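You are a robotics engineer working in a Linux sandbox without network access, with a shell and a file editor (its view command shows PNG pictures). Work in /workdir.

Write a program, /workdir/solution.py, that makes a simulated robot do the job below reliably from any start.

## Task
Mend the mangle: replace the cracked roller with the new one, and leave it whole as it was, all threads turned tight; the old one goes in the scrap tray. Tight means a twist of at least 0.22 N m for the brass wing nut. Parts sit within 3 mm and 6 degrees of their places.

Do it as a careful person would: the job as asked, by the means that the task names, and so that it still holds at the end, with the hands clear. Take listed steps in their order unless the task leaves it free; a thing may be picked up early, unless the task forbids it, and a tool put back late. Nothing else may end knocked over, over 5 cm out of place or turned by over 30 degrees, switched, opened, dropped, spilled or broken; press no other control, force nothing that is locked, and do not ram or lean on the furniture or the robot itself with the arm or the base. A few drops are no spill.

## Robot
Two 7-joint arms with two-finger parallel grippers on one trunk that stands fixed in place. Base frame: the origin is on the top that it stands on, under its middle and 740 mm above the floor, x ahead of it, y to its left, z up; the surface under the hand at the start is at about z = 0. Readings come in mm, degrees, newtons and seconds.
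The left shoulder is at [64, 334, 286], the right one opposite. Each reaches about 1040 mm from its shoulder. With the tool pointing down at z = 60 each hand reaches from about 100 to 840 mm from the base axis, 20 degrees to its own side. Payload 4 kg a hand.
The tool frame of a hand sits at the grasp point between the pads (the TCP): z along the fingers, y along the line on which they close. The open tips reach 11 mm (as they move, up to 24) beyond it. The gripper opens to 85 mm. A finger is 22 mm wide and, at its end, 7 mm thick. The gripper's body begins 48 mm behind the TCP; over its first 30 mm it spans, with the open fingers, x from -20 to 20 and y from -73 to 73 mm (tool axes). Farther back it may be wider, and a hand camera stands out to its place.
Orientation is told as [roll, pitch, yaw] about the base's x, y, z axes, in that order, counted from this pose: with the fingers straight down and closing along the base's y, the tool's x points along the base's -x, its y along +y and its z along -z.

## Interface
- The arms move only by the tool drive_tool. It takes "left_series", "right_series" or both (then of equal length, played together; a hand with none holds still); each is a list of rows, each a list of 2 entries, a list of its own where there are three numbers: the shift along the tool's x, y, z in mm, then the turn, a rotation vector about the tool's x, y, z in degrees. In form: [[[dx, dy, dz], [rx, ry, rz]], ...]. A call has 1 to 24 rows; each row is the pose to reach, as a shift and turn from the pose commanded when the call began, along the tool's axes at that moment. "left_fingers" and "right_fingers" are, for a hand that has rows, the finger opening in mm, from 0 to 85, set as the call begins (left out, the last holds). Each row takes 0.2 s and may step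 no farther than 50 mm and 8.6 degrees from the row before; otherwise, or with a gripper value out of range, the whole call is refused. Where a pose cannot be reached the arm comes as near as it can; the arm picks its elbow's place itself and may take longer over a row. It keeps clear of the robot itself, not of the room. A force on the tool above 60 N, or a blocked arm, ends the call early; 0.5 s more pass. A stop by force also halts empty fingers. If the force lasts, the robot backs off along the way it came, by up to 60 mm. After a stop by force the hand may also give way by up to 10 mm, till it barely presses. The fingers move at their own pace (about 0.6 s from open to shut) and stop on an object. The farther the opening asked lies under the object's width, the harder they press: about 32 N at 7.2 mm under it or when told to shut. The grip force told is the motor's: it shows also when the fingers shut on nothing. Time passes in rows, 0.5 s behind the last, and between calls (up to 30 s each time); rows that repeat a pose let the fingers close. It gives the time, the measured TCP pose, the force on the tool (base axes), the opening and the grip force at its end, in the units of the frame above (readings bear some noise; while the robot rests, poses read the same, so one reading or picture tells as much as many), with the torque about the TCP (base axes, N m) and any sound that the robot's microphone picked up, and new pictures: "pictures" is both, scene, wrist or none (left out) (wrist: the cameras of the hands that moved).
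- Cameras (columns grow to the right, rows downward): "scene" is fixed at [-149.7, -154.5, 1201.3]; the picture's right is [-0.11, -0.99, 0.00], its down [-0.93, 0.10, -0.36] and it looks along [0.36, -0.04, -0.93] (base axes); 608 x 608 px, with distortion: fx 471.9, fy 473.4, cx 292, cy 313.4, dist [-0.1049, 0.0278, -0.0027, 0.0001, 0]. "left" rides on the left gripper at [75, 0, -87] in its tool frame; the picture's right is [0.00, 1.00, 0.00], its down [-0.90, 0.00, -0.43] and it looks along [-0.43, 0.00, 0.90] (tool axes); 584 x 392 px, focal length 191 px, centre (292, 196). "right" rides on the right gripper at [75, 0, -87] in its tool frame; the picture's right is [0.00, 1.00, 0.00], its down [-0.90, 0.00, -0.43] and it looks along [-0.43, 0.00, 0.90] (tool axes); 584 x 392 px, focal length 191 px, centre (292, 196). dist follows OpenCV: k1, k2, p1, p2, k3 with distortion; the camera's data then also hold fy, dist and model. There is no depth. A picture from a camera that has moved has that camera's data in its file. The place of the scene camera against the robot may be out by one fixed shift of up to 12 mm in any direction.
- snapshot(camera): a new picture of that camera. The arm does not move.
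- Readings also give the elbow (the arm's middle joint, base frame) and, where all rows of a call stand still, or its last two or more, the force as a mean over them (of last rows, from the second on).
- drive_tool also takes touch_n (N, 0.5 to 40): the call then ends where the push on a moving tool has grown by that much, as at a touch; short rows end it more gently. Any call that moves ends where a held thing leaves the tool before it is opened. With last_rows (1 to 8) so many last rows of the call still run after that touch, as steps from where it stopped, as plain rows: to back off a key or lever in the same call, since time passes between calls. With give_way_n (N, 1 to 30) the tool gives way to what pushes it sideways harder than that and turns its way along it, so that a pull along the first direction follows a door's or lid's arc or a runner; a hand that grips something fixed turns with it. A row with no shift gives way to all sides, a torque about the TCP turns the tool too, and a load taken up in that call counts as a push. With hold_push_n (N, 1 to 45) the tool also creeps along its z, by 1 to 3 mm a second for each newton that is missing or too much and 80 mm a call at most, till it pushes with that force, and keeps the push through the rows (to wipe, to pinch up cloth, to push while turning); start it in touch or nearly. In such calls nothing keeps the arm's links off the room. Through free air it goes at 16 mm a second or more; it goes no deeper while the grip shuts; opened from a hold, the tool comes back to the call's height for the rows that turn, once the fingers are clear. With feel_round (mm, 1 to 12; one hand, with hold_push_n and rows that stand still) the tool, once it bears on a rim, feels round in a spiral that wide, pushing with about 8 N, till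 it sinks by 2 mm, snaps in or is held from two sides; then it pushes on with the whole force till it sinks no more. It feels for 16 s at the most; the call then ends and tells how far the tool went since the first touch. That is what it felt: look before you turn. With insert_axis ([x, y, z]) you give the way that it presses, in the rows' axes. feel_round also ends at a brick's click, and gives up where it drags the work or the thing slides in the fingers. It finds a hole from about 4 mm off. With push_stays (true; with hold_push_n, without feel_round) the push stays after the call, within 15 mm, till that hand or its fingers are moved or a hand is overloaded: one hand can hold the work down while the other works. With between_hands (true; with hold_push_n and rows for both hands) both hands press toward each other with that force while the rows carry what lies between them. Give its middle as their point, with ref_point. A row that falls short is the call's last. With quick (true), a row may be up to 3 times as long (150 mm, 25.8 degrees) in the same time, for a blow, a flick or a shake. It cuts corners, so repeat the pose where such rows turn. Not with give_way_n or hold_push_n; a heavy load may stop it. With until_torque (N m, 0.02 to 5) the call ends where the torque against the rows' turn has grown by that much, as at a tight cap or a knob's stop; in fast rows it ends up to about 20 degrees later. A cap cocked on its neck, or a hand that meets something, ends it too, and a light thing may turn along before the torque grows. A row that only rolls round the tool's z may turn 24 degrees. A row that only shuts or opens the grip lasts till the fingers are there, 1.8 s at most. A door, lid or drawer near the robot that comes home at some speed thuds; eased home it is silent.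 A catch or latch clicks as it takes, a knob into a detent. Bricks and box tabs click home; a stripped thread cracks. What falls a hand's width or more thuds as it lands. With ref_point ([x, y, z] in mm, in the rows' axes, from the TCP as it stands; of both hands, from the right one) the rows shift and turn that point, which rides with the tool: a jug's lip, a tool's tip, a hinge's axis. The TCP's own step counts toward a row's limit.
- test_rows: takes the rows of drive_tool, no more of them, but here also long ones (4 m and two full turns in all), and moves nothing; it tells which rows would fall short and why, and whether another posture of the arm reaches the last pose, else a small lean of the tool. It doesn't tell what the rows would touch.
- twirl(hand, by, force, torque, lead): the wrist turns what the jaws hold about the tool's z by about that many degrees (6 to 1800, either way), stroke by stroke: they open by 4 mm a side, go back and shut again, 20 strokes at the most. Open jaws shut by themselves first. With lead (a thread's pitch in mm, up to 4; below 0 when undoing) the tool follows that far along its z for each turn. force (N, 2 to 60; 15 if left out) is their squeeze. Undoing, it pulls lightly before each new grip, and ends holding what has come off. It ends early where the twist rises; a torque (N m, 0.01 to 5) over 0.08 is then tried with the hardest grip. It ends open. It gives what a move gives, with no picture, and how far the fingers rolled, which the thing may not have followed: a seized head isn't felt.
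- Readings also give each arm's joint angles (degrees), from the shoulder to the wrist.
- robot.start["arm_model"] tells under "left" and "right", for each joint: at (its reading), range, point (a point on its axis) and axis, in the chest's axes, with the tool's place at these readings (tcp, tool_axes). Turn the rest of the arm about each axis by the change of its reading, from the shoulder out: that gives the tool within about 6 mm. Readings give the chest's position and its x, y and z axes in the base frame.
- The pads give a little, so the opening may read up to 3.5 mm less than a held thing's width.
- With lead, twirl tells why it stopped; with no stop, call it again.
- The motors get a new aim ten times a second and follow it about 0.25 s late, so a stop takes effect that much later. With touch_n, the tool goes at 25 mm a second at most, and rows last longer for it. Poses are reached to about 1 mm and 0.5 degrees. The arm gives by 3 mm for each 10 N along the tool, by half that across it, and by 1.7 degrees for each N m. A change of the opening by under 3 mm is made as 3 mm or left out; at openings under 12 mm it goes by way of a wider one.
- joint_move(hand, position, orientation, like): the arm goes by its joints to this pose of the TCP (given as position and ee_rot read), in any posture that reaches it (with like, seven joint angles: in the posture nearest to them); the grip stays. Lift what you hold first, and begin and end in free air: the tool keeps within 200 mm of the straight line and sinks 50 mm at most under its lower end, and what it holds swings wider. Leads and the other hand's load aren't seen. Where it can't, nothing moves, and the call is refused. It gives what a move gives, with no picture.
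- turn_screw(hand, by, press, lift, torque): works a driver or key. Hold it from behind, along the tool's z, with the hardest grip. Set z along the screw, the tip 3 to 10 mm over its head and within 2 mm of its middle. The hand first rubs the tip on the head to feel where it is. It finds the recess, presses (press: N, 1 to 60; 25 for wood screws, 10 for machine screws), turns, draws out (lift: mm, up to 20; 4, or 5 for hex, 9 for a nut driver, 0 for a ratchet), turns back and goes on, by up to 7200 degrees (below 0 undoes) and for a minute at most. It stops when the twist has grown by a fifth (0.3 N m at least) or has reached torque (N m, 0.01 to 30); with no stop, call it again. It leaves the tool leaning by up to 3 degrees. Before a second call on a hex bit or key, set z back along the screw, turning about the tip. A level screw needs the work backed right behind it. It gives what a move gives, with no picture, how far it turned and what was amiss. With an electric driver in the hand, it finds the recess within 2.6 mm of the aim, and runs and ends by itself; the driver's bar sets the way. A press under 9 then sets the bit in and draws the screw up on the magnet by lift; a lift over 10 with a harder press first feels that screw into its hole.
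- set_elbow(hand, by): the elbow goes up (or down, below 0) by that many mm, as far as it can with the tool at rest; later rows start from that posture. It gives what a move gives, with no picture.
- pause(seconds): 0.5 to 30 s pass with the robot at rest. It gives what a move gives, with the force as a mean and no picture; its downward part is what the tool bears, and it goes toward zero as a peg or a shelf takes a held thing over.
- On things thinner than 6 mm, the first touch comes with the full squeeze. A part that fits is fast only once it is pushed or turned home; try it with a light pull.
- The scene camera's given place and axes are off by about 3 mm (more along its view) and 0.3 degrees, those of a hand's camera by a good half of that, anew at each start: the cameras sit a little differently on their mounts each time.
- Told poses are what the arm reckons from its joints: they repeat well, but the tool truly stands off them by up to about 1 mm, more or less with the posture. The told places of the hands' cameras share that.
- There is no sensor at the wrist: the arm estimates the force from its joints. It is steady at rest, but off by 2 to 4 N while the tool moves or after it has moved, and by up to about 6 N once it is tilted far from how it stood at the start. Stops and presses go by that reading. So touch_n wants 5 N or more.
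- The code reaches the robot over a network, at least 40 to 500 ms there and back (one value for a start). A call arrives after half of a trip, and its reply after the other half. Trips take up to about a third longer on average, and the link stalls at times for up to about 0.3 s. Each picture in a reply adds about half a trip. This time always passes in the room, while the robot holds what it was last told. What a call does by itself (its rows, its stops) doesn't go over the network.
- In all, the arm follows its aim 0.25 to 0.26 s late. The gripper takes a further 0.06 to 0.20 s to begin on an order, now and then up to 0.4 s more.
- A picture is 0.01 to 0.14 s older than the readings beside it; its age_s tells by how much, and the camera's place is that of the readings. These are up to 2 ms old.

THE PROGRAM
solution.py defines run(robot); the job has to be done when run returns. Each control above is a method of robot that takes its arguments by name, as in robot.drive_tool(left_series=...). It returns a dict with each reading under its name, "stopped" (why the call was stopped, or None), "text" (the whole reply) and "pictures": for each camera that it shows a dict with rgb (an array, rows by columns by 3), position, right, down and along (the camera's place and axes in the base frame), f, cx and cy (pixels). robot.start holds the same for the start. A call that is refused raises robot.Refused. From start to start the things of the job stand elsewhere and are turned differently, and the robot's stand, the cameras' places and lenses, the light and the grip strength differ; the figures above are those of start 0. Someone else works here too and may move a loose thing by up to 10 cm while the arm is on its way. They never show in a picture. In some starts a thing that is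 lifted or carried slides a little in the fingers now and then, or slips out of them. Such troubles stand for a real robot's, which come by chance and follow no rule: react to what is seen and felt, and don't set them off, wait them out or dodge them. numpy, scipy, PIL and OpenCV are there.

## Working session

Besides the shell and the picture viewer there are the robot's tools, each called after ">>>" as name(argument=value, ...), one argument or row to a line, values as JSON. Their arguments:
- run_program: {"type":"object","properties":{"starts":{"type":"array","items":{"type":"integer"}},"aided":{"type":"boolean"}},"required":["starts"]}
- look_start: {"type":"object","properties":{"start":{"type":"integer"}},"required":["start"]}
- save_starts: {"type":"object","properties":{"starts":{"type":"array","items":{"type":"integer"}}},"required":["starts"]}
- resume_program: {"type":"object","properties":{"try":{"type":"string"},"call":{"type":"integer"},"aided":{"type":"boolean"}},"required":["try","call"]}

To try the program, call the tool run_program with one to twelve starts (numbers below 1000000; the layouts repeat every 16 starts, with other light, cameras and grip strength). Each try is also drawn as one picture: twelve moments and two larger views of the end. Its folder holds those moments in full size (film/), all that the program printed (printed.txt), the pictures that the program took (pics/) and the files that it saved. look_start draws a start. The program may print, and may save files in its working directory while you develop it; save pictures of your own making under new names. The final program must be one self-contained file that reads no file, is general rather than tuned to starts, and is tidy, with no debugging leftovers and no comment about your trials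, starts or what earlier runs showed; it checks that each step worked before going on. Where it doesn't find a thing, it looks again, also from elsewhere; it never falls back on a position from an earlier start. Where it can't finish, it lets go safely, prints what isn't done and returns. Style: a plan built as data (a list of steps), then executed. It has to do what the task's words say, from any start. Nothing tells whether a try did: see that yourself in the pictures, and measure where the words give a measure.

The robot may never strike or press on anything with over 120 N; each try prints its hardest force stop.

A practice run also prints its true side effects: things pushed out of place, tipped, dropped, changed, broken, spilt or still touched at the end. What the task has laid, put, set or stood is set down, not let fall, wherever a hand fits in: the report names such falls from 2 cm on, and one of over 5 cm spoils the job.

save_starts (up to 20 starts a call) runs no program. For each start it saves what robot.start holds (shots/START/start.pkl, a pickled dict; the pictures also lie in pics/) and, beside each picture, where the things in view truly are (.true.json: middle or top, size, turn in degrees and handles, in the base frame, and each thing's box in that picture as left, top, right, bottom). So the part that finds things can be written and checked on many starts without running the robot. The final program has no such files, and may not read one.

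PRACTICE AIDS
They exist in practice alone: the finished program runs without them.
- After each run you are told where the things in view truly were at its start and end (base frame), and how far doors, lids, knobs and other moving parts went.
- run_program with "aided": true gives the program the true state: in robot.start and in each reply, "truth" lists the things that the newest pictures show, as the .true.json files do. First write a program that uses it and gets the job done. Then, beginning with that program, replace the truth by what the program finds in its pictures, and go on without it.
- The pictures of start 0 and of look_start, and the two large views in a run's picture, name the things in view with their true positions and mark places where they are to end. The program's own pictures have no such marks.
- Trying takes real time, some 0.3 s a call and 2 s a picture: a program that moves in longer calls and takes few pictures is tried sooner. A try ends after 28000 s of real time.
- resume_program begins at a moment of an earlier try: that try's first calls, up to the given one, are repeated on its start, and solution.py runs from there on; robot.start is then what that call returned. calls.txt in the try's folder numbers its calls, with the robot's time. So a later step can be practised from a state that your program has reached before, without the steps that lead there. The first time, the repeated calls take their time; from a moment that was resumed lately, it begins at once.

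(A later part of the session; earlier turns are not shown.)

View /workdir/dev/scenes2.png

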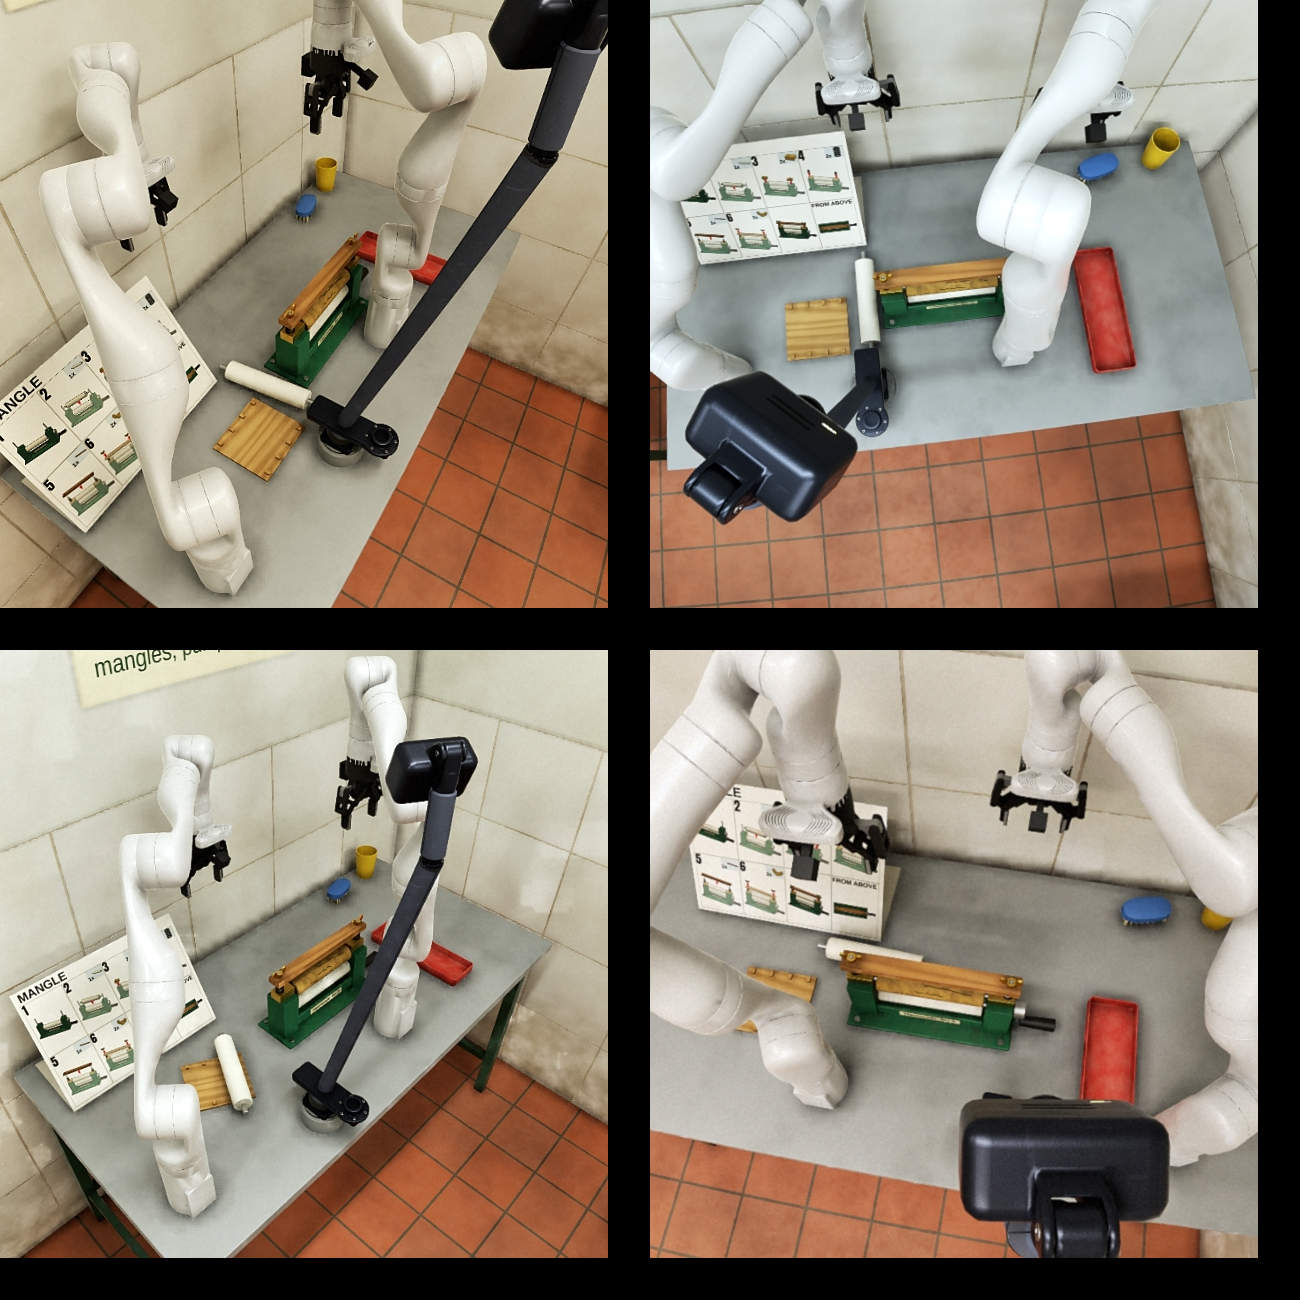

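View /workdir/dev/scenes3.png

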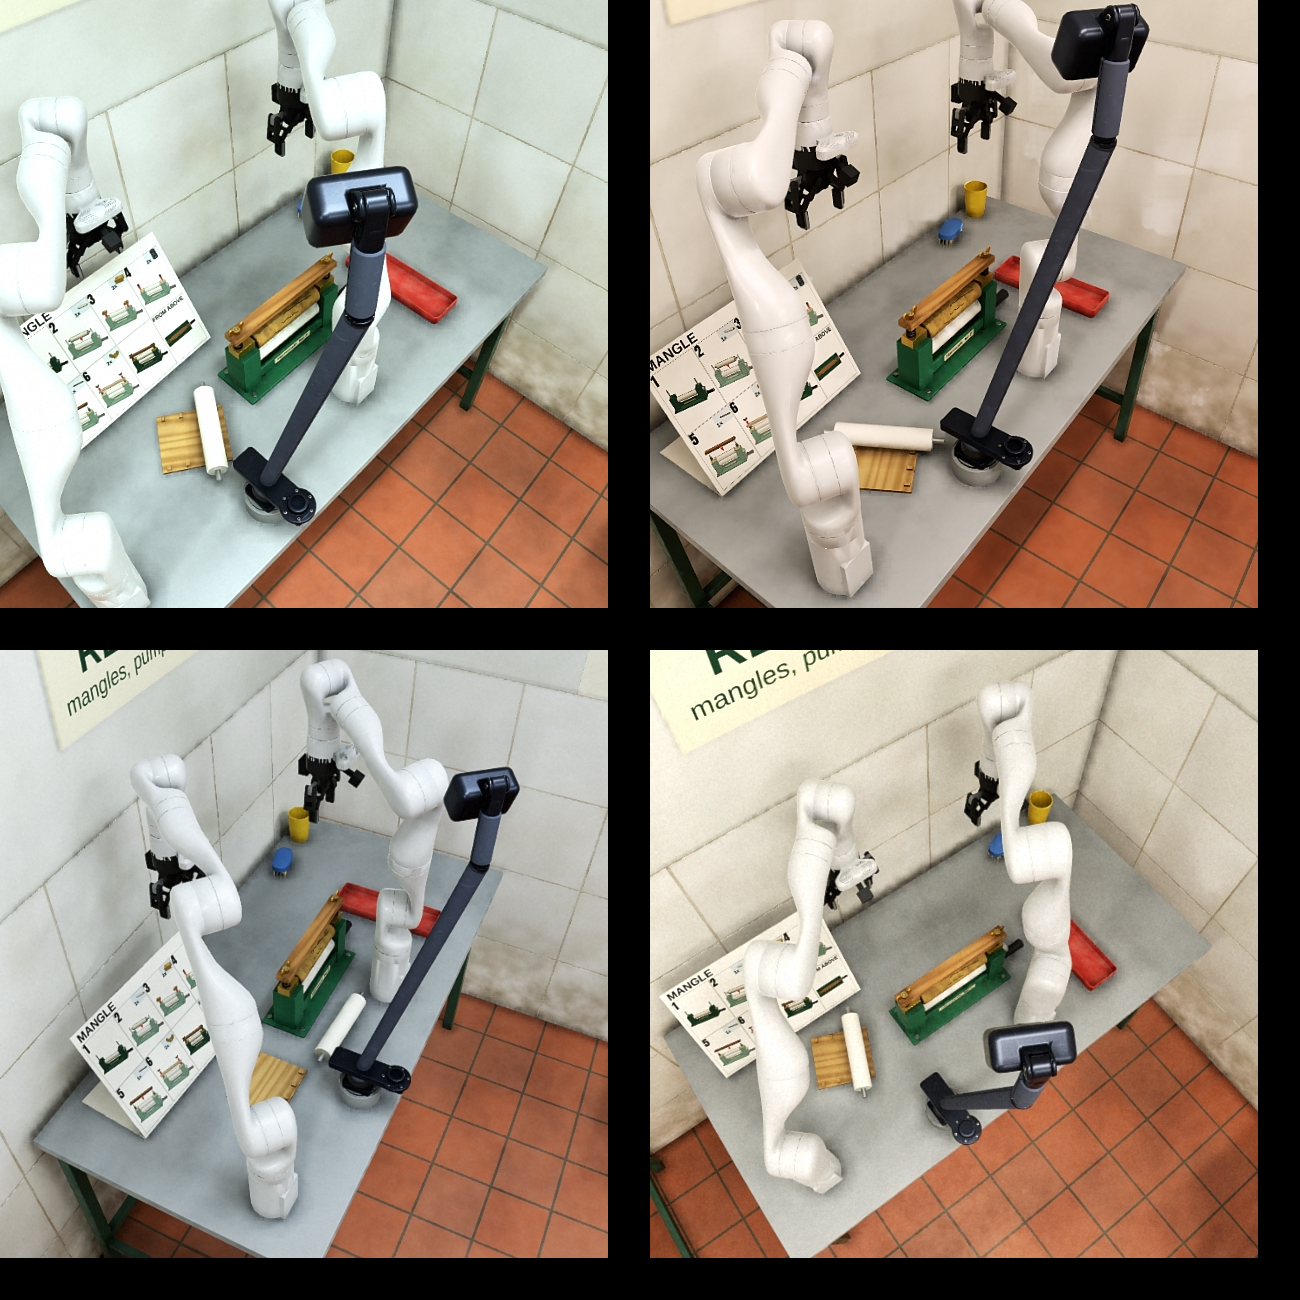

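```bash
cd /workdir && cat > dev/base.py <<'E'
import pickle
import numpy as np
import cv2
from scipy.spatial.transform import Rotation as Rot

DOWN = np.diag([-1.0, 1.0, -1.0])
def rot(roll=0, pitch=0, yaw=0):
    return Rot.from_euler('xyz', [roll, pitch, yaw], degrees=True).as_matrix() @ DOWN

class Bot:
    def __init__(s, robot):
        s.r = robot; s.last = robot.start; s.n = 0
    def pose(s, h):
        return np.array(s.last[h+'_position'], float), rot(*s.last[h+'_ee_rot'])
    def call(s, name, **k):
        r = getattr(s.r, name)(**k)
        if 'left_position' in r or 'right_position' in r:
            s.last = {**s.last, **r}
        return r
    def show(s, h, tag=''):
        l = s.last
        print(tag, 't', l['clock'], 'p', l[h+'_position'], 'r', l[h+'_ee_rot'], 'F', l[h+'_wrist_force'], 'T', l[h+'_ft_torque'], 'w', l[h+'_grip_width'], 'g', l[h+'_grasp_force'], 'q', l[h+'_joint angles'], 'stop', l['stopped'])
    def move(s, h, p=None, R=None, step=40., ang=8., fingers=None, hold=0, **k):
        p0, R0 = s.pose(h)
        p = p0 if p is None else np.array(p, float)
        R = R0 if R is None else R
        for _ in range(6):
            p0, R0 = s.pose(h)
            d = R0.T @ (p - p0); w = Rot.from_matrix(R0.T @ R).as_rotvec(degrees=True)
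            n = int(max(1, np.ceil(np.linalg.norm(d)/step), np.ceil(np.linalg.norm(w)/ang)))
            rows = [[(d*min(i,n)/n).tolist(), (w*min(i,n)/n).tolist()] for i in range(1, n+hold+1)]
            a = {h+'_series': rows[:24]}
            if fingers is not None: a[h+'_fingers'] = fingers
            r = s.call('drive_tool', **a, **k)
            if r['stopped'] or n <= 24: break
        return r
    def snap(s, cam, name):
        r = s.r.snapshot(camera=cam)
        p = dict(r['pictures'][cam])
        if cam != 'scene':
            p['tcp'], p['R'] = s.pose(cam); p['w'] = s.last[cam+'_grip_width']
        pickle.dump(p, open(f'{name}.pkl', 'wb'))
        return p
def cam_pose(target, dist, yaw, elev):
    """tool pose so that the camera looks at target from dist, heading yaw, elev = degrees below horizontal"""
    R = rot(0, -(90-25.5-elev), yaw)
    along = R @ np.array([-0.4305, 0, 0.9026])
    c = np.array(target, float) - along*dist
    return c - R @ np.array([75., 0, -87]), R
E
cat > dev/e1.py <<'E'
def run(robot):
    b = Bot(robot)
    p, R = cam_pose([476, 173, 133], 230, 0, 45)
    print(p)
    b.move('left', [p[0], p[1], 380], R); b.show('left')
    r = b.move('left', p, R); b.show('left'); print(r['text']); print(r.keys())
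    b.snap('left', 'leaf0')
    for i, (y, x, z) in enumerate([(270, 510, 180), (170, 510, 180), (60, 510, 180), (60, 440, 85), (170, 440, 85), (270, 440, 85)]):
        p, R = cam_pose([x+25, y, z+30], 150, 0, 45)
        b.move('left', p, R); b.show('left')
        b.snap('left', f'leaf{i+1}')
    b.move('left', [330, 270, 400], rot()); b.show('left')
    b.move('right', [300, -250, 300], rot()); b.show('right'); b.snap('right', 'm0')
    b.move('right', [265, -109, 250], rot()); b.show('right'); b.snap('right', 'm1')
    b.move('right', [245, -109, 235], rot()); b.show('right'); b.snap('right', 'm2')
    b.move('right', [245, -109, 260], rot(0,0,-90)); b.show('right'); b.snap('right', 'm3')
    b.move('right', [245, -109, 260], rot(0,0,-179)); b.show('right'); b.snap('right', 'm4')
    b.move('right', [300, -109, 260], rot(0,0,-179)); b.show('right')
    b.move('right', [300, -109, 150], rot(0,-30,-179)); b.show('right'); b.snap('right', 'm5')
    b.move('right', [310, -109, 150], rot(0,-50,-179)); b.show('right'); b.snap('right', 'm6')
    b.move('right', [360, -250, 170], rot(0,-50,-179)); b.show('right'); b.snap('right', 'm7')
    r = robot.snapshot(camera='scene'); print(r.keys(), r['text'])
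    r = robot.test_rows(right_series=[[[0,0,-100],[0,0,0]], [[0,0,-2000],[0,0,0]]]); print(r)
E
cat dev/base.py dev/e1.py > solution.py
```

```text
(no output)
```

>>> run_program(
  starts=[0],
  aided=true,
)

```text
start 0: the program crashed; ended at 43 s after 35 calls; force stops 0; side effects: none; picture: runs/002_start0/film.png
truly, at the start (base frame, mm): new roller middle [237.0, -59.0, 23.0], turned -178.0 degrees; pressure bar middle [245.0, -250.0, 186.0], turned -90.0 degrees; bearing block middle [245.0, -119.0, 137.0], turned 90.0 degrees; bearing block middle [245.0, -380.0, 137.0], turned -90.0 degrees; brass wing nut middle [245.0, -109.0, 204.0], turned -90.0 degrees; brass wing nut middle [245.0, -391.0, 204.0], turned -90.0 degrees; cracked roller middle [245.0, -250.0, 126.0], turned -90.0 degrees; mangle scrap top [170.0, -610.0, 4.0], turned -90.0 degrees; mangle leaflet middle [476.0, 173.0, 133.0], turned -90.0 degrees; table mangle crank middle [245.0, -282.0, 74.0], turned to 0.0 degrees (shut 0.0, open 360.0)
truly, at the end (base frame, mm): new roller middle [237.0, -59.0, 23.0], turned -178.0 degrees; pressure bar middle [245.0, -250.0, 186.0], turned -90.0 degrees; bearing block middle [245.0, -119.0, 137.0], turned 90.0 degrees; coil spring middle [245.0, -109.0, 163.0], turned -90.0 degrees; bearing block middle [245.0, -380.0, 137.0], turned -90.0 degrees; coil spring middle [245.0, -391.0, 163.0], turned -90.0 degrees; brass wing nut middle [245.0, -109.0, 204.0], turned -90.0 degrees; brass wing nut middle [245.0, -391.0, 204.0], turned -90.0 degrees; cracked roller middle [245.0, -250.0, 126.0], turned -90.0 degrees; mangle scrap top [170.0, -610.0, 4.0], turned -90.0 degrees; table mangle crank middle [245.0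, -282.0, 74.0], turned to 0.0 degrees (shut 0.0, open 360.0); mangle leaflet middle [501.0, 181.0, 133.0], turned -91.0 degrees; roller rest middle [205.0, 75.0, 6.0], turned -90.0 degrees; scrap tray middle [170.0, -610.0, 14.0], turned -90.0 degrees
truly, parts that move: table mangle crank turns from 0 (shut) to 360 (open) degrees: 0 at the start, 0 to 0 on the way, 0 at the end
09] w 85.1 g 0.1 q [14.2, 13.2, 3.4, 126.4, 7.9, 21.2, 162.0] stop None
 t 20.7 p [329.9, 268.2, 399.9] r [0.2, -0.2, -0.1] F [-0.4, 0.4, 0.1] T [-0.09, -0.19, -0.01] w 85.1 g 0.1 q [13.2, -5.2, 0.2, 94.4, 0.3, 90.6, 167.1] stop None
 t 22.5 p [299.5, -250.5, 300.1] r [0.0, 0.2, 0.1] F [0.6, 0.1, 0.4] T [0.01, 0.14, -0.02] w 85.1 g 0.0 q [66.6, -10.3, 41.1, 114.9, 6.9, 73.2, 152.1] stop None
 t 24.9 p [266.2, -107.7, 249.8] r [0.0, -0.1, -0.4] F [0.3, -0.6, 0.5] T [0.2, 0.1, -0.06] w 85.1 g 0.1 q [73.8, 2.9, 28.4, 115.2, -1.5, 62.2, 134.9] stop None
 t 26.5 p [244.6, -110.3, 235.5] r [0.0, -0.2, 0.2] F [0.0, -0.7, 1.0] T [0.17, 0.04, -0.1] w 85.1 g 0.0 q [75.3, 1.7, 26.5, 119.3, -0.8, 59.0, 131.8] stop None
 t 30.2 p [245.7, -108.5, 259.8] r [-0.1, 0.1, -90.0] F [0.4, -0.2, 0.3] T [0.06, 0.12, -0.06] w 85.1 g 0.0 q [73.4, 0.3, 24.1, 115.6, -0.3, 64.2, 40.8] stop None
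 t 34.0 p [244.6, -109.0, 259.6] r [0.1, 0.1, -179.1] F [-0.3, -0.4, 1.4] T [0.18, 0.05, 0.06] w 85.1 g 0.2 q [70.6, 0.2, 20.9, 115.8, 0.1, 64.1, -48.9] stop None
 t 35.8 p [300.5, -109.5, 259.8] r [0.1, 0.1, -178.9] F [-0.1, 0.7, -0.6] T [-0.09, 0.03, -0.05] w 85.1 g 0.1 q [64.7, 5.6, 24.6, 110.3, -2.4, 64.7, -38.1] stop None
 t 37.5 p [299.1, -108.4, 150.2] r [-0.1, -30.5, -178.6] F [-0.5, -2.2, 1.2] T [0.35, -0.04, -0.27] w 85.1 g 0.1 q [45.2, 34.5, 23.5, 101.8, -24.1, 77.4, -8.8] stop None
 t 39.4 p [310.4, -108.8, 150.7] r [-0.5, -49.5, -178.8] F [-1.5, -1.3, 1.0] T [0.12, -0.15, -0.26] w 85.1 g 0.1 q [36.1, 48.3, 19.7, 87.4, -26.3, 96.9, -5.9] stop None
 t 41.8 p [356.1, -244.7, 169.5] r [0.0, -50.0, -179.3] F [-1.6, -1.1, 1.1] T [0.16, -0.12, -0.28] w 85.1 g 0.1 q [23.0, 47.8, 23.9, 85.6, -15.7, 101.0, 7.0] stop stopped in row 4 (right hand): the arm was blocked; the commanded pose is now the measured one
dict_keys(['stopped', 'text', 'taken', 'truth', 'pictures']) taken
Traceback (most recent call last):
  File "solution.py", line 72, in run
    r = robot.test_rows(right_series=[[[0,0,-100],[0,0,0]], [[0,0,-2000],[0,0,0]]]); print(r)
Refused: -2000 is not a number from -1500 to 1500
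```

```bash
cd /workdir; ls runs/002_start0 runs/002_start0/pics; cat runs/002_start0/printed.txt | cut -c1-260 | head -50; cat runs/002_start0/calls.txt | cut -c1-200 | head -20
```

```text
runs/002_start0:
calls.txt
film
film.png
leaf0.pkl
leaf1.pkl
leaf2.pkl
leaf3.pkl
leaf4.pkl
leaf5.pkl
leaf6.pkl
m0.pkl
m1.pkl
m2.pkl
m3.pkl
m4.pkl
m5.pkl
m6.pkl
m7.pkl
pics
printed.txt
solution.py

runs/002_start0/pics:
000_left.json
000_left.png
000_right.json
000_right.png
000_scene.json
000_scene.png
003_left.json
003_left.png
006_left.json
006_left.png
008_left.json
008_left.png
010_left.json
010_left.png
013_left.json
013_left.png
015_left.json
015_left.png
018_left.json
018_left.png
021_right.json
021_right.png
024_right.json
024_right.png
026_right.json
026_right.png
029_right.json
029_right.png
031_right.json
031_right.png
035_right.json
035_right.png
037_right.json
037_right.png
040_right.json
040_right.png
041_scene.json
041_scene.png
[413.10602498 173.         238.66430682]
 t 2.7 p [413.5, 172.4, 379.5] r [0.0, -19.5, -0.2] F [0.0, -0.8, 0.2] T [0.11, -0.2, 0.02] w 85.1 g 0.1 q [34.7, -2.4, 2.7, 98.7, 11.1, 67.3, 145.4] stop None
 t 4.4 p [413.1, 173.0, 239.3] r [0.2, -19.4, 0.3] F [-1.2, 0.4, -0.5] T [-0.18, -0.29, -0.02] w 85.1 g 0.0 q [33.9, 4.7, 1.9, 118.9, 15.6, 41.1, 137.3] stop None
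clock: 4.4
left_position: [413.1, 173.0, 239.3]
left_ee_rot: [0.2, -19.4, 0.3]
left_wrist_force: [-1.2, 0.4, -0.5]
left_ft_torque: [-0.18, -0.29, -0.02]
left_grip_width: 85.1
left_grasp_force: 0.0
left_joint angles: [33.9, 4.7, 1.9, 118.9, 15.6, 41.1, 137.3]
left_elbow: [92.1, 315.0, 704.9]
right_position: [259.2, -272.5, 490.0]
right_ee_rot: [0.1, 0.0, 0.2]
right_wrist_force: [-0.1, -0.3, 0.0]
right_ft_torque: [0.07, -0.02, -0.02]
right_grip_width: 85.1
right_grasp_force: 0.1
right_joint angles: [68.0, -17.2, 31.4, 84.1, 9.4, 110.4, 145.7]
right_elbow: [20.0, -445.0, 689.0]
left joints allow a turn about the tool's z of: [40.0, -320.0]
chest position: [-0.0, -0.0, 285.7]
chest axes: [[1.0, 0.0, 0.0], [0.0, 1.0, 0.0], [0.0, 0.0, 1.0]]
dict_keys(['stopped', 'text', 'clock', 'left_position', 'left_ee_rot', 'left_wrist_force', 'left_ft_torque', 'left_grip_width', 'left_grasp_force', 'left_joint angles', 'left_elbow', 'right_position', 'right_ee_rot', 'right_wrist_force', 'right_ft_torque', 'ri
 t 6.7 p [528.9, 269.5, 259.2] r [0.1, -19.6, -0.3] F [-1.3, -1.3, -0.4] T [0.17, -0.52, 0.17] w 85.1 g 0.0 q [17.6, 12.4, 10.3, 105.4, 0.6, 42.9, 172.0] stop None
 t 9.4 p [528.8, 171.6, 259.5] r [-0.5, -19.6, 0.0] F [-0.2, 0.4, 0.4] T [-0.12, -0.06, -0.01] w 85.1 g 0.1 q [28.9, 15.7, 7.6, 100.7, 6.6, 45.4, 154.2] stop None
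 t 11.4 p [528.8, 59.4, 258.4] r [0.1, -19.2, 0.0] F [-0.7, 0.7, -1.1] T [-0.33, -0.4, -0.03] w 85.1 g 0.1 q [41.9, 23.2, 8.2, 89.7, 9.8, 51.9, 140.1] stop None
 t 14.1 p [459.3, 59.6, 163.5] r [0.0, -19.5, 0.1] F [-0.1, 1.3, -0.1] T [-0.23, -0.06, 0.01] w 85.1 g 0.1 q [49.3, 24.0, 9.5, 109.3, 16.4, 33.2, 126.2] stop None
 t 16.1 p [458.2, 170.2, 165.2] r [-0.1, -19.6, 0.1] F [0.1, 0.0, -0.3] T [-0.09, -0.21, -0.06] w 85.1 g 0.2 q [35.8, 16.8, 9.3, 120.8, 14.3, 25.7, 140.7] stop None
 t 18.0 p [458.5, 269.8, 164.3] r [-0.1, -19.6, 0.1] F [-1.0, -0.1, 0.0] T [-0.05, -0.44, 0.09] w 85.1 g 0.1 q [14.2, 13.2, 3.4, 126.4, 7.9, 21.2, 162.0] stop None
 t 20.7 p [329.9, 268.2, 399.9] r [0.2, -0.2, -0.1] F [-0.4, 0.4, 0.1] T [-0.09, -0.19, -0.01] w 85.1 g 0.1 q [13.2, -5.2, 0.2, 94.4, 0.3, 90.6, 167.1] stop None
 t 22.5 p [299.5, -250.5, 300.1] r [0.0, 0.2, 0.1] F [0.6, 0.1, 0.4] T [0.01, 0.14, -0.02] w 85.1 g 0.0 q [66.6, -10.3, 41.1, 114.9, 6.9, 73.2, 152.1] stop None
 t 24.9 p [266.2, -107.7, 249.8] r [0.0, -0.1, -0.4] F [0.3, -0.6, 0.5] T [0.2, 0.1, -0.06] w 85.1 g 0.1 q [73.8, 2.9, 28.4, 115.2, -1.5, 62.2, 134.9] stop None
 t 26.5 p [244.6, -110.3, 235.5] r [0.0, -0.2, 0.2] F [0.0, -0.7, 1.0] T [0.17, 0.04, -0.1] w 85.1 g 0.0 q [75.3, 1.7, 26.5, 119.3, -0.8, 59.0, 131.8] stop None
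 t 30.2 p [245.7, -108.5, 259.8] r [-0.1, 0.1, -90.0] F [0.4, -0.2, 0.3] T [0.06, 0.12, -0.06] w 85.1 g 0.0 q [73.4, 0.3, 24.1, 115.6, -0.3, 64.2, 40.8] stop None
 t 34.0 p [244.6, -109.0, 259.6] r [0.1, 0.1, -179.1] F [-0.3, -0.4, 1.4] T [0.18, 0.05, 0.06] w 85.1 g 0.2 q [70.6, 0.2, 20.9, 115.8, 0.1, 64.1, -48.9] stop None
 t 35.8 p [300.5, -109.5, 259.8] r [0.1, 0.1, -178.9] F [-0.1, 0.7, -0.6] T [-0.09, 0.03, -0.05] w 85.1 g 0.1 q [64.7, 5.6, 24.6, 110.3, -2.4, 64.7, -38.1] stop None
 t 37.5 p [299.1, -108.4, 150.2] r [-0.1, -30.5, -178.6] F [-0.5, -2.2, 1.2] T [0.35, -0.04, -0.27] w 85.1 g 0.1 q [45.2, 34.5, 23.5, 101.8, -24.1, 77.4, -8.8] stop None
 t 39.4 p [310.4, -108.8, 150.7] r [-0.5, -49.5, -178.8] F [-1.5, -1.3, 1.0] T [0.12, -0.15, -0.26] w 85.1 g 0.1 q [36.1, 48.3, 19.7, 87.4, -26.3, 96.9, -5.9] stop None
 t 41.8 p [356.1, -244.7, 169.5] r [0.0, -50.0, -179.3] F [-1.6, -1.1, 1.1] T [0.16, -0.12, -0.28] w 85.1 g 0.1 q [23.0, 47.8, 23.9, 85.6, -15.7, 101.0, 7.0] stop stopped in row 4 (right hand): the arm was blocked; the commanded pose is now the measured one
dict_keys(['stopped', 'text', 'taken', 'truth', 'pictures']) taken
Traceback (most recent call last):
  File "solution.py", line 72, in run
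    r = robot.test_rows(right_series=[[[0,0,-100],[0,0,0]], [[0,0,-2000],[0,0,0]]]); print(r)
1 2.7 s drive_tool
2 4.4 s drive_tool
3 4.7 s snapshot
4 6.7 s drive_tool
5 7.0 s snapshot
6 9.4 s drive_tool
7 9.7 s snapshot
8 11.4 s drive_tool
9 11.8 s snapshot
10 14.1 s drive_tool
11 14.5 s snapshot
12 16.1 s drive_tool
13 16.4 s snapshot
14 18.0 s drive_tool
15 18.3 s snapshot
16 20.7 s drive_tool
17 22.5 s drive_tool
18 22.9 s snapshot
19 24.9 s drive_tool
20 25.3 s snapshot
```

View /workdir/runs/002_start0/film.png

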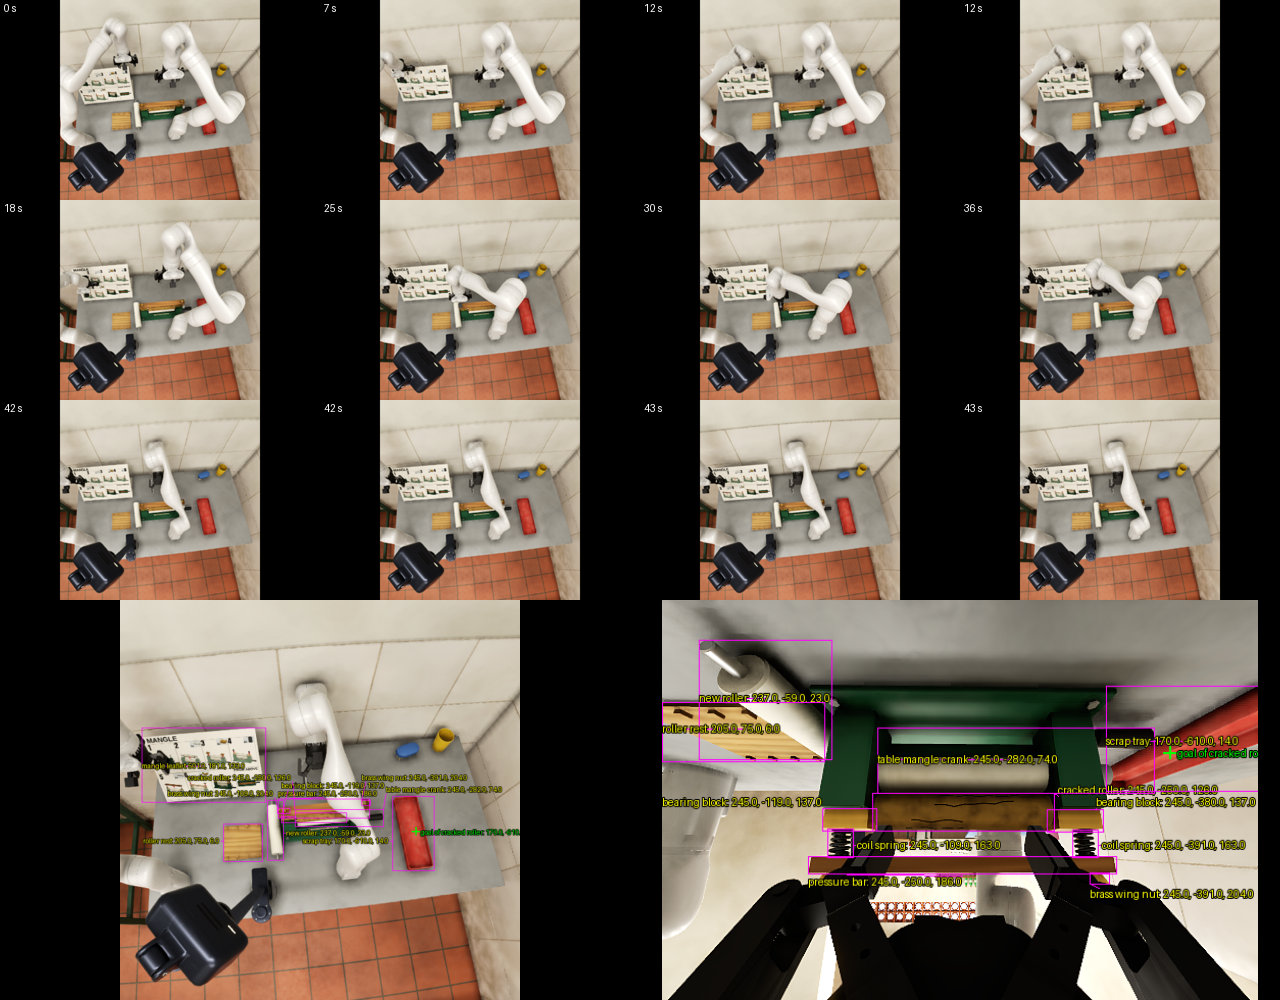

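```bash
cd /workdir && cat > dev/mont.py <<'E'
import sys,pickle,numpy as np,cv2
from PIL import Image, ImageDraw
def load(f):
    if f.endswith('.pkl'): return pickle.load(open(f,'rb'))['rgb']
    return np.array(Image.open(f).convert('RGB'))
def mont(ims,out,cols=2,scale=1.0,flip=False,crop=None,labels=None):
    L=[]
    for i,im in enumerate(ims):
        lab=labels[i] if labels else (im.split('/')[-1] if isinstance(im,str) else '')
        if isinstance(im,str): im=load(im)
        if crop: im=im[crop[1]:crop[3],crop[0]:crop[2]]
        if flip: im=im[::-1,::-1]
        im=cv2.resize(np.ascontiguousarray(im),None,fx=scale,fy=scale,interpolation=cv2.INTER_CUBIC if scale>=1 else cv2.INTER_AREA)
        I=Image.fromarray(im); ImageDraw.Draw(I).text((3,3),lab,fill=(255,0,255)); L.append(I)
    w=max(i.width for i in L);h=max(i.height for i in L)
    W=Image.new('RGB',(w*min(cols,len(L)),h*((len(L)+cols-1)//cols)))
    for j,I in enumerate(L): W.paste(I,((j%cols)*w,(j//cols)*h))
    W.save(out)
if __name__=='__main__':
    import argparse
    a=argparse.ArgumentParser();a.add_argument('f',nargs='+');a.add_argument('-o',default='/workdir/dev/m.png');a.add_argument('-c',type=int,default=2);a.add_argument('-s',type=float,default=1);a.add_argument('--flip',action='store_true');a.add_argument('--crop')
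    a=a.parse_args();mont(a.f,a.o,a.c,a.s,a.flip,[int(v) for v in a.crop.split(',')] if a.crop else None)
E
R=runs/002_start0; python3 dev/mont.py $R/leaf{0,1,2,3,4,5}.pkl --flip -s 1.3 --crop 0,0,584,300 -o dev/a.png; python3 dev/mont.py $R/m{0,1,2,3,5,6}.pkl -s 1.3 -o dev/b.png --crop 0,0,584,330
```

```text
(no output)
```

View /workdir/dev/a.png

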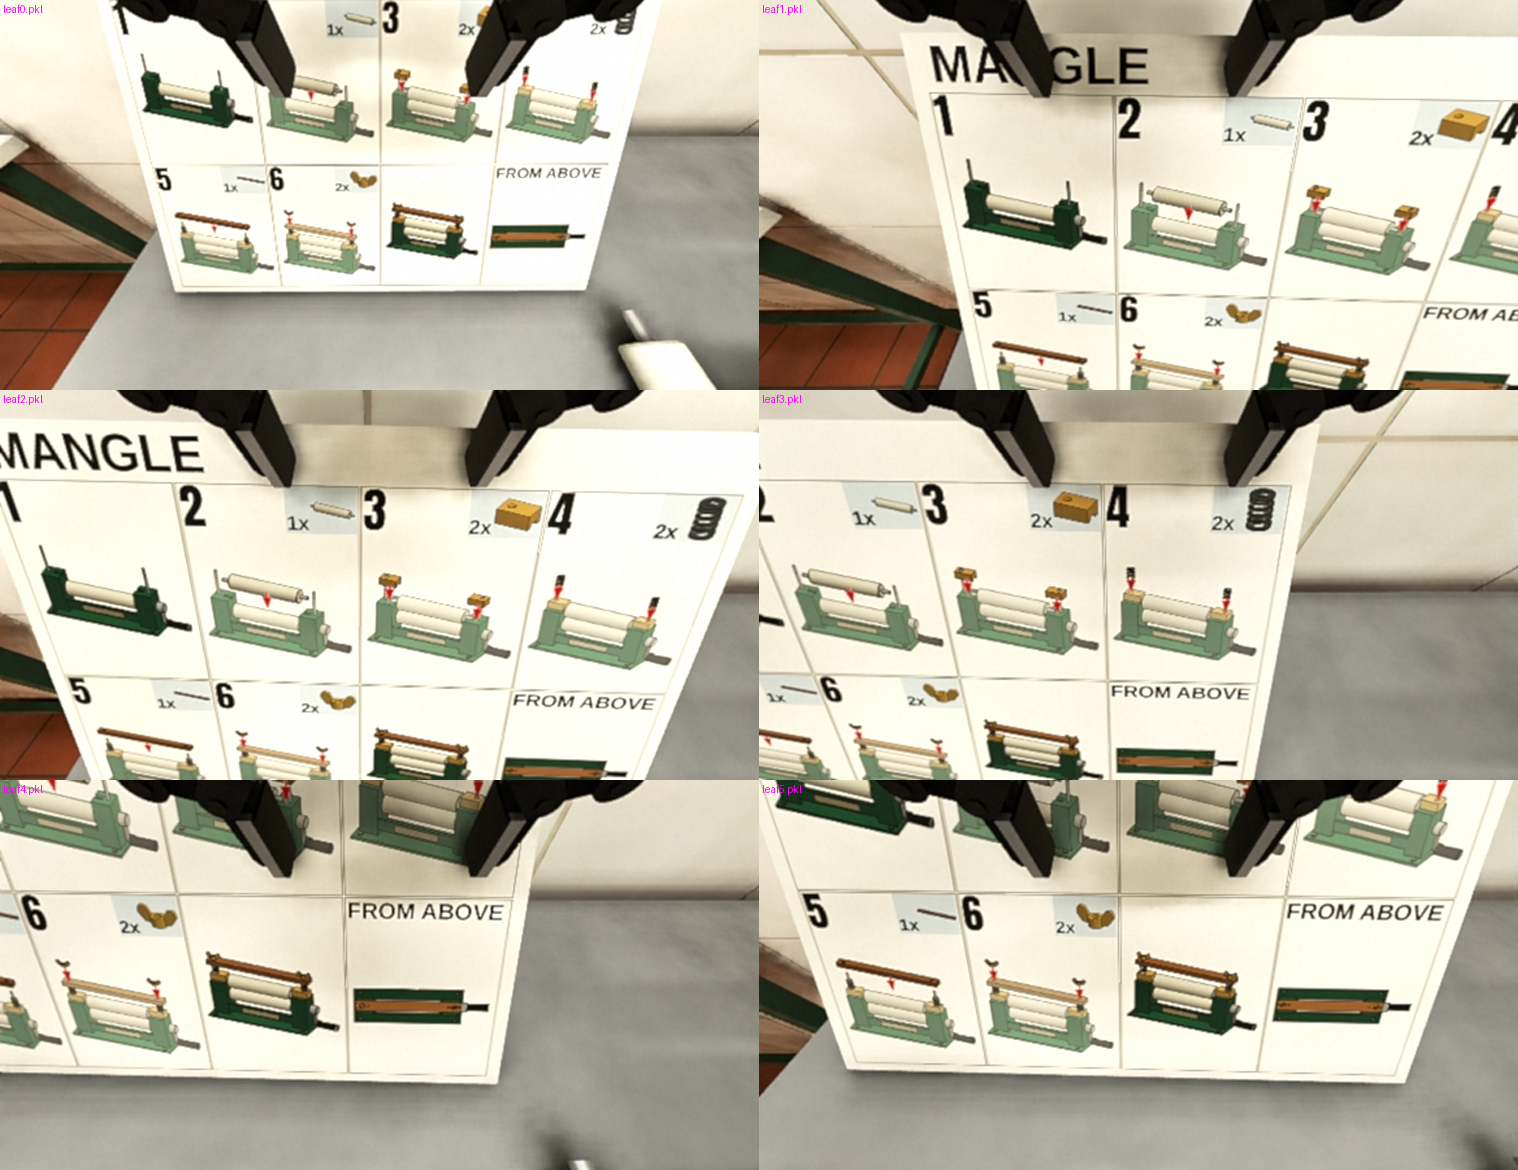

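View /workdir/dev/b.png

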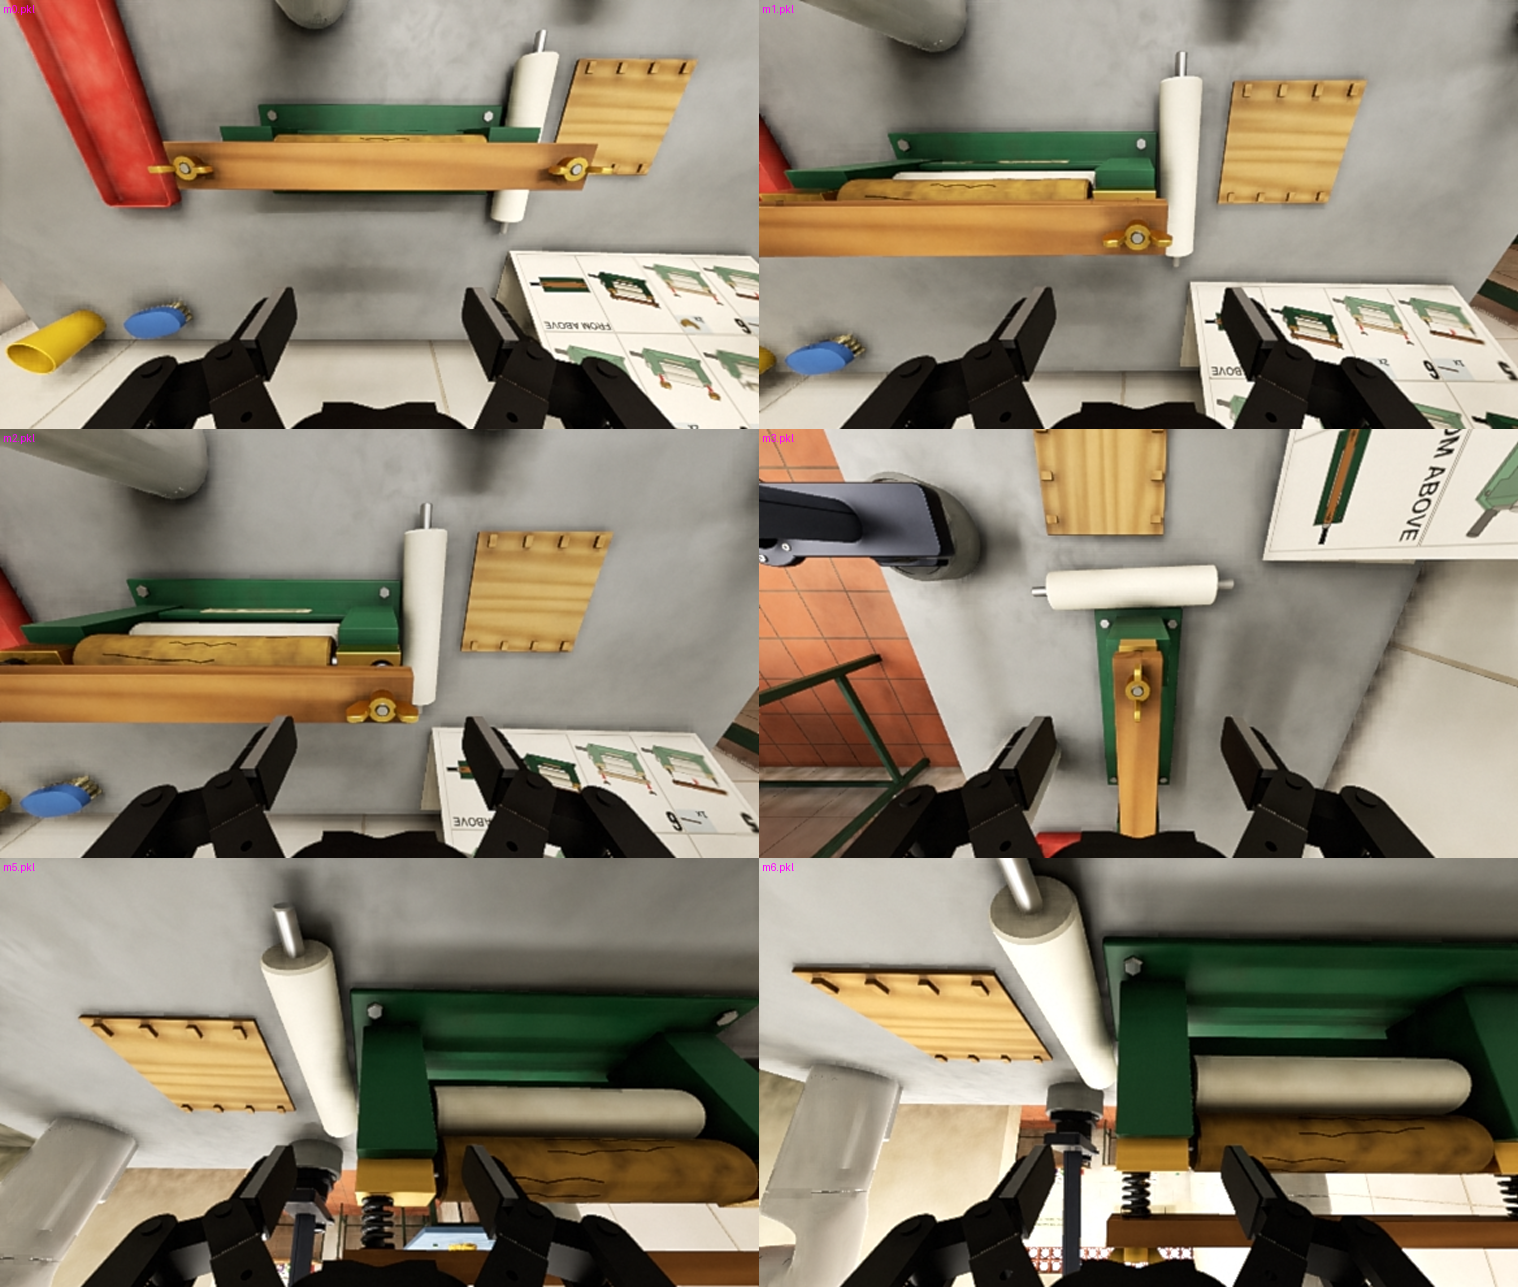

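```bash
cd /workdir && cat >> dev/base.py <<'E'
def tr(r, name):
    return [(t.get('centre'), t.get('yaw'), t.get('tilt'), t.get('foot_top_z')) for t in r.get('truth', []) if name in t['name']]
E
cat > dev/e2.py <<'E'
import time
def run(robot):
    b = Bot(robot); h='right'
    t0=time.time()
    b.move('left', [330, 200, 400], rot())
    b.move(h, [400, -300, 300], rot()); b.move(h, [400, -300, 40], rot()); b.show(h)
    for i in range(3):
        b.move(h, [400, -300, 40], rot()); b.show(h,'corr')
    for d in [0.3,0.3,0.3,0.3,-0.3,-0.3,-0.3,-0.3,0,0]:
        b.call('drive_tool', right_series=[[[d,d,0],[0,0,0]]]); b.show(h,f'step {d}')
    for w in [85,60,45,32,16,0]:
        b.move(h, [400, -300, 32], rot(), fingers=w, hold=3)
        r=b.move(h, [400, -300, 0], rot(), step=1.5, touch_n=6); b.show(h,f'touch {w}')
        b.call('pause', seconds=0.5); b.show(h,'  pause')
        b.move(h, [400, -300, 32], rot())
    print(r['text'])
    print('real', time.time()-t0)
    b.move(h, [400, -300, 270], rot(), fingers=60)
    b.move(h, [245, -109, 270], rot(0,0,-90)); b.show(h)
    b.move(h, [245, -109, 222], rot(0,0,-90)); b.show(h)
    b.move(h, [245, -109, 221], rot(0,0,-90)); b.show(h)
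    b.snap(h,'n0')
    b.move(h, fingers=0, hold=5); b.show(h,'grip')
    b.snap(h,'n1')
    print(b.last['text'])
    print('real', time.time()-t0)
E
cat dev/base.py dev/e2.py > solution.py
```

```text
(no output)
```

>>> run_program(
  starts=[4],
  aided=true,
)

```text
start 4: the program ran to its end; ended at 67 s after 47 calls; force stops 0; side effects: none; picture: runs/003_start4/film.png
truly, at the start (base frame, mm): new roller middle [227.0, 64.0, 28.0], turned 19.0 degrees; pressure bar middle [245.0, -250.0, 186.0], turned -90.0 degrees; bearing block middle [245.0, -119.0, 137.0], turned 90.0 degrees; coil spring middle [245.0, -109.0, 163.0], turned -90.0 degrees; bearing block middle [245.0, -381.0, 137.0], turned -90.0 degrees; coil spring middle [245.0, -391.0, 163.0], turned -90.0 degrees; brass wing nut middle [245.0, -109.0, 204.0], turned -90.0 degrees; brass wing nut middle [245.0, -391.0, 204.0], turned -90.0 degrees; cracked roller middle [245.0, -250.0, 126.0], turned -90.0 degrees; mangle scrap top [170.0, -610.0, 4.0], turned -90.0 degrees; mangle leaflet middle [474.0, 50.0, 133.0], turned -93.0 degrees; table mangle crank middle [245.0, -283.0, 74.0], turned to 0.0 degrees (shut 0.0, open 360.0)
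truly, at the end (base frame, mm): new roller middle [227.0, 64.0, 28.0], turned 19.0 degrees; pressure bar middle [245.0, -250.0, 186.0], turned -90.0 degrees; bearing block middle [245.0, -119.0, 137.0], turned 90.0 degrees; coil spring middle [245.0, -109.0, 163.0], turned -90.0 degrees; bearing block middle [245.0, -381.0, 137.0], turned -90.0 degrees; brass wing nut middle [245.0, -109.0, 204.0], turned -90.0 degrees; brass wing nut middle [245.0, -391.0, 204.0], turned -90.0 degrees; cracked roller middle [245.0, -250.0, 126.0], turned -90.0 degrees; mangle scrap top [170.0, -610.0, 4.0], turned -90.0 degrees; table mangle crank middle [245.0, -283.0, 74.0], turned to 0.0 degrees (shut 0.0, open 360.0); mangle leaflet middle [474.0, 50.0, 133.0], turned -93.0 degrees; roller rest middle [215.0, 101.0, 6.0], turned -71.0 degrees
truly, parts that move: table mangle crank turns from 0 (shut) to 360 (open) degrees: 0 at the start, 0 to 0 on the way, 0 at the end
0, 127.6, -48.7, 27.6, -136.2] stop None
clock: 55.0
left_position: [330.1, 199.4, 400.6]
left_ee_rot: [0.0, -0.1, -0.1]
left_wrist_force: [0.4, 1.1, -2.5]
left_ft_torque: [-0.09, 0.18, -0.1]
left_grip_width: 85.3
left_grasp_force: 0.1
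left_joint angles: [19.5, -1.9, -5.8, 91.1, -0.1, 90.6, 154.8]
left_elbow: [47.9, 340.0, 705.9]
right_position: [400.3, -300.0, 23.8]
right_ee_rot: [0.1, -0.2, 0.1]
right_wrist_force: [-0.4, -1.2, -0.1]
right_ft_torque: [0.07, -0.08, -0.05]
right_grip_width: 0.0
right_grasp_force: 23.1
right_joint angles: [29.4, 38.3, 34.0, 127.5, -48.6, 27.6, -136.2]
right_elbow: [293.0, -206.1, 614.1]
right joints allow a turn about the tool's z of: [60.0, -360.0]
chest position: [-0.0, -0.1, 285.8]
chest axes: [[1.0, 0.0, 0.0], [0.0, 1.0, 0.0], [0.0, 0.0, 1.0]]
stopped in row 9 (right hand): the force on the tool changed by as much as was asked; the commanded pose now lies on the row's line, as far along as the tool got
real 48.21765732765198
 t 62.1 p [307.3, -188.1, 269.5] r [0.2, 0.2, -53.8] F [0.7, -0.7, 0.1] T [0.09, 0.15, -0.08] w 60.5 g 0.1 q [78.0, 67.9, 137.7, 115.6, -44.7, 117.3, -174.9] stop None
 t 63.0 p [306.4, -187.2, 268.5] r [0.2, 0.2, -54.3] F [0.1, -1.1, -0.1] T [0.14, 0.05, -0.07] w 60.5 g 0.0 q [78.1, 68.2, 137.8, 115.8, -44.8, 117.5, -175.3] stop None
 t 63.8 p [305.6, -187.8, 267.4] r [0.3, 0.2, -54.8] F [0.4, -1.5, -0.1] T [0.2, 0.1, -0.07] w 60.5 g 0.1 q [78.0, 68.3, 138.0, 116.1, -44.7, 117.4, -175.5] stop None
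grip t 66.5 p [305.7, -187.8, 267.3] r [0.2, 0.2, -54.8] F [0.3, -1.4, -0.2] T [0.18, 0.07, -0.05] w 0.0 g 25.6 q [78.0, 68.4, 137.9, 116.1, -44.7, 117.4, -175.5] stop None
clock: 66.5
left_position: [330.1, 199.4, 400.6]
left_ee_rot: [0.0, -0.1, -0.1]
left_wrist_force: [0.4, 1.0, -2.6]
left_mean force: [0.33, 0.97, -2.56]
left_ft_torque: [-0.06, 0.16, -0.08]
left_grip_width: 85.3
left_grasp_force: 0.1
left_joint angles: [19.5, -1.9, -5.8, 91.1, -0.1, 90.6, 154.8]
left_elbow: [48.1, 340.0, 706.0]
right_position: [305.7, -187.8, 267.3]
right_ee_rot: [0.2, 0.2, -54.8]
right_wrist_force: [0.3, -1.4, -0.2]
right_mean force: [0.25, -1.45, -0.23]
right_ft_torque: [0.18, 0.07, -0.05]
right_grip_width: 0.0
right_grasp_force: 25.6
right_joint angles: [78.0, 68.4, 137.9, 116.1, -44.7, 117.4, -175.5]
right_elbow: [158.0, 51.1, 437.1]
right joints allow a turn about the tool's z of: [0.0, -360.0]
chest position: [-0.0, -0.1, 285.8]
chest axes: [[1.0, 0.0, 0.0], [0.0, 1.0, 0.0], [0.0, 0.0, 1.0]]
real 56.44190335273743
```

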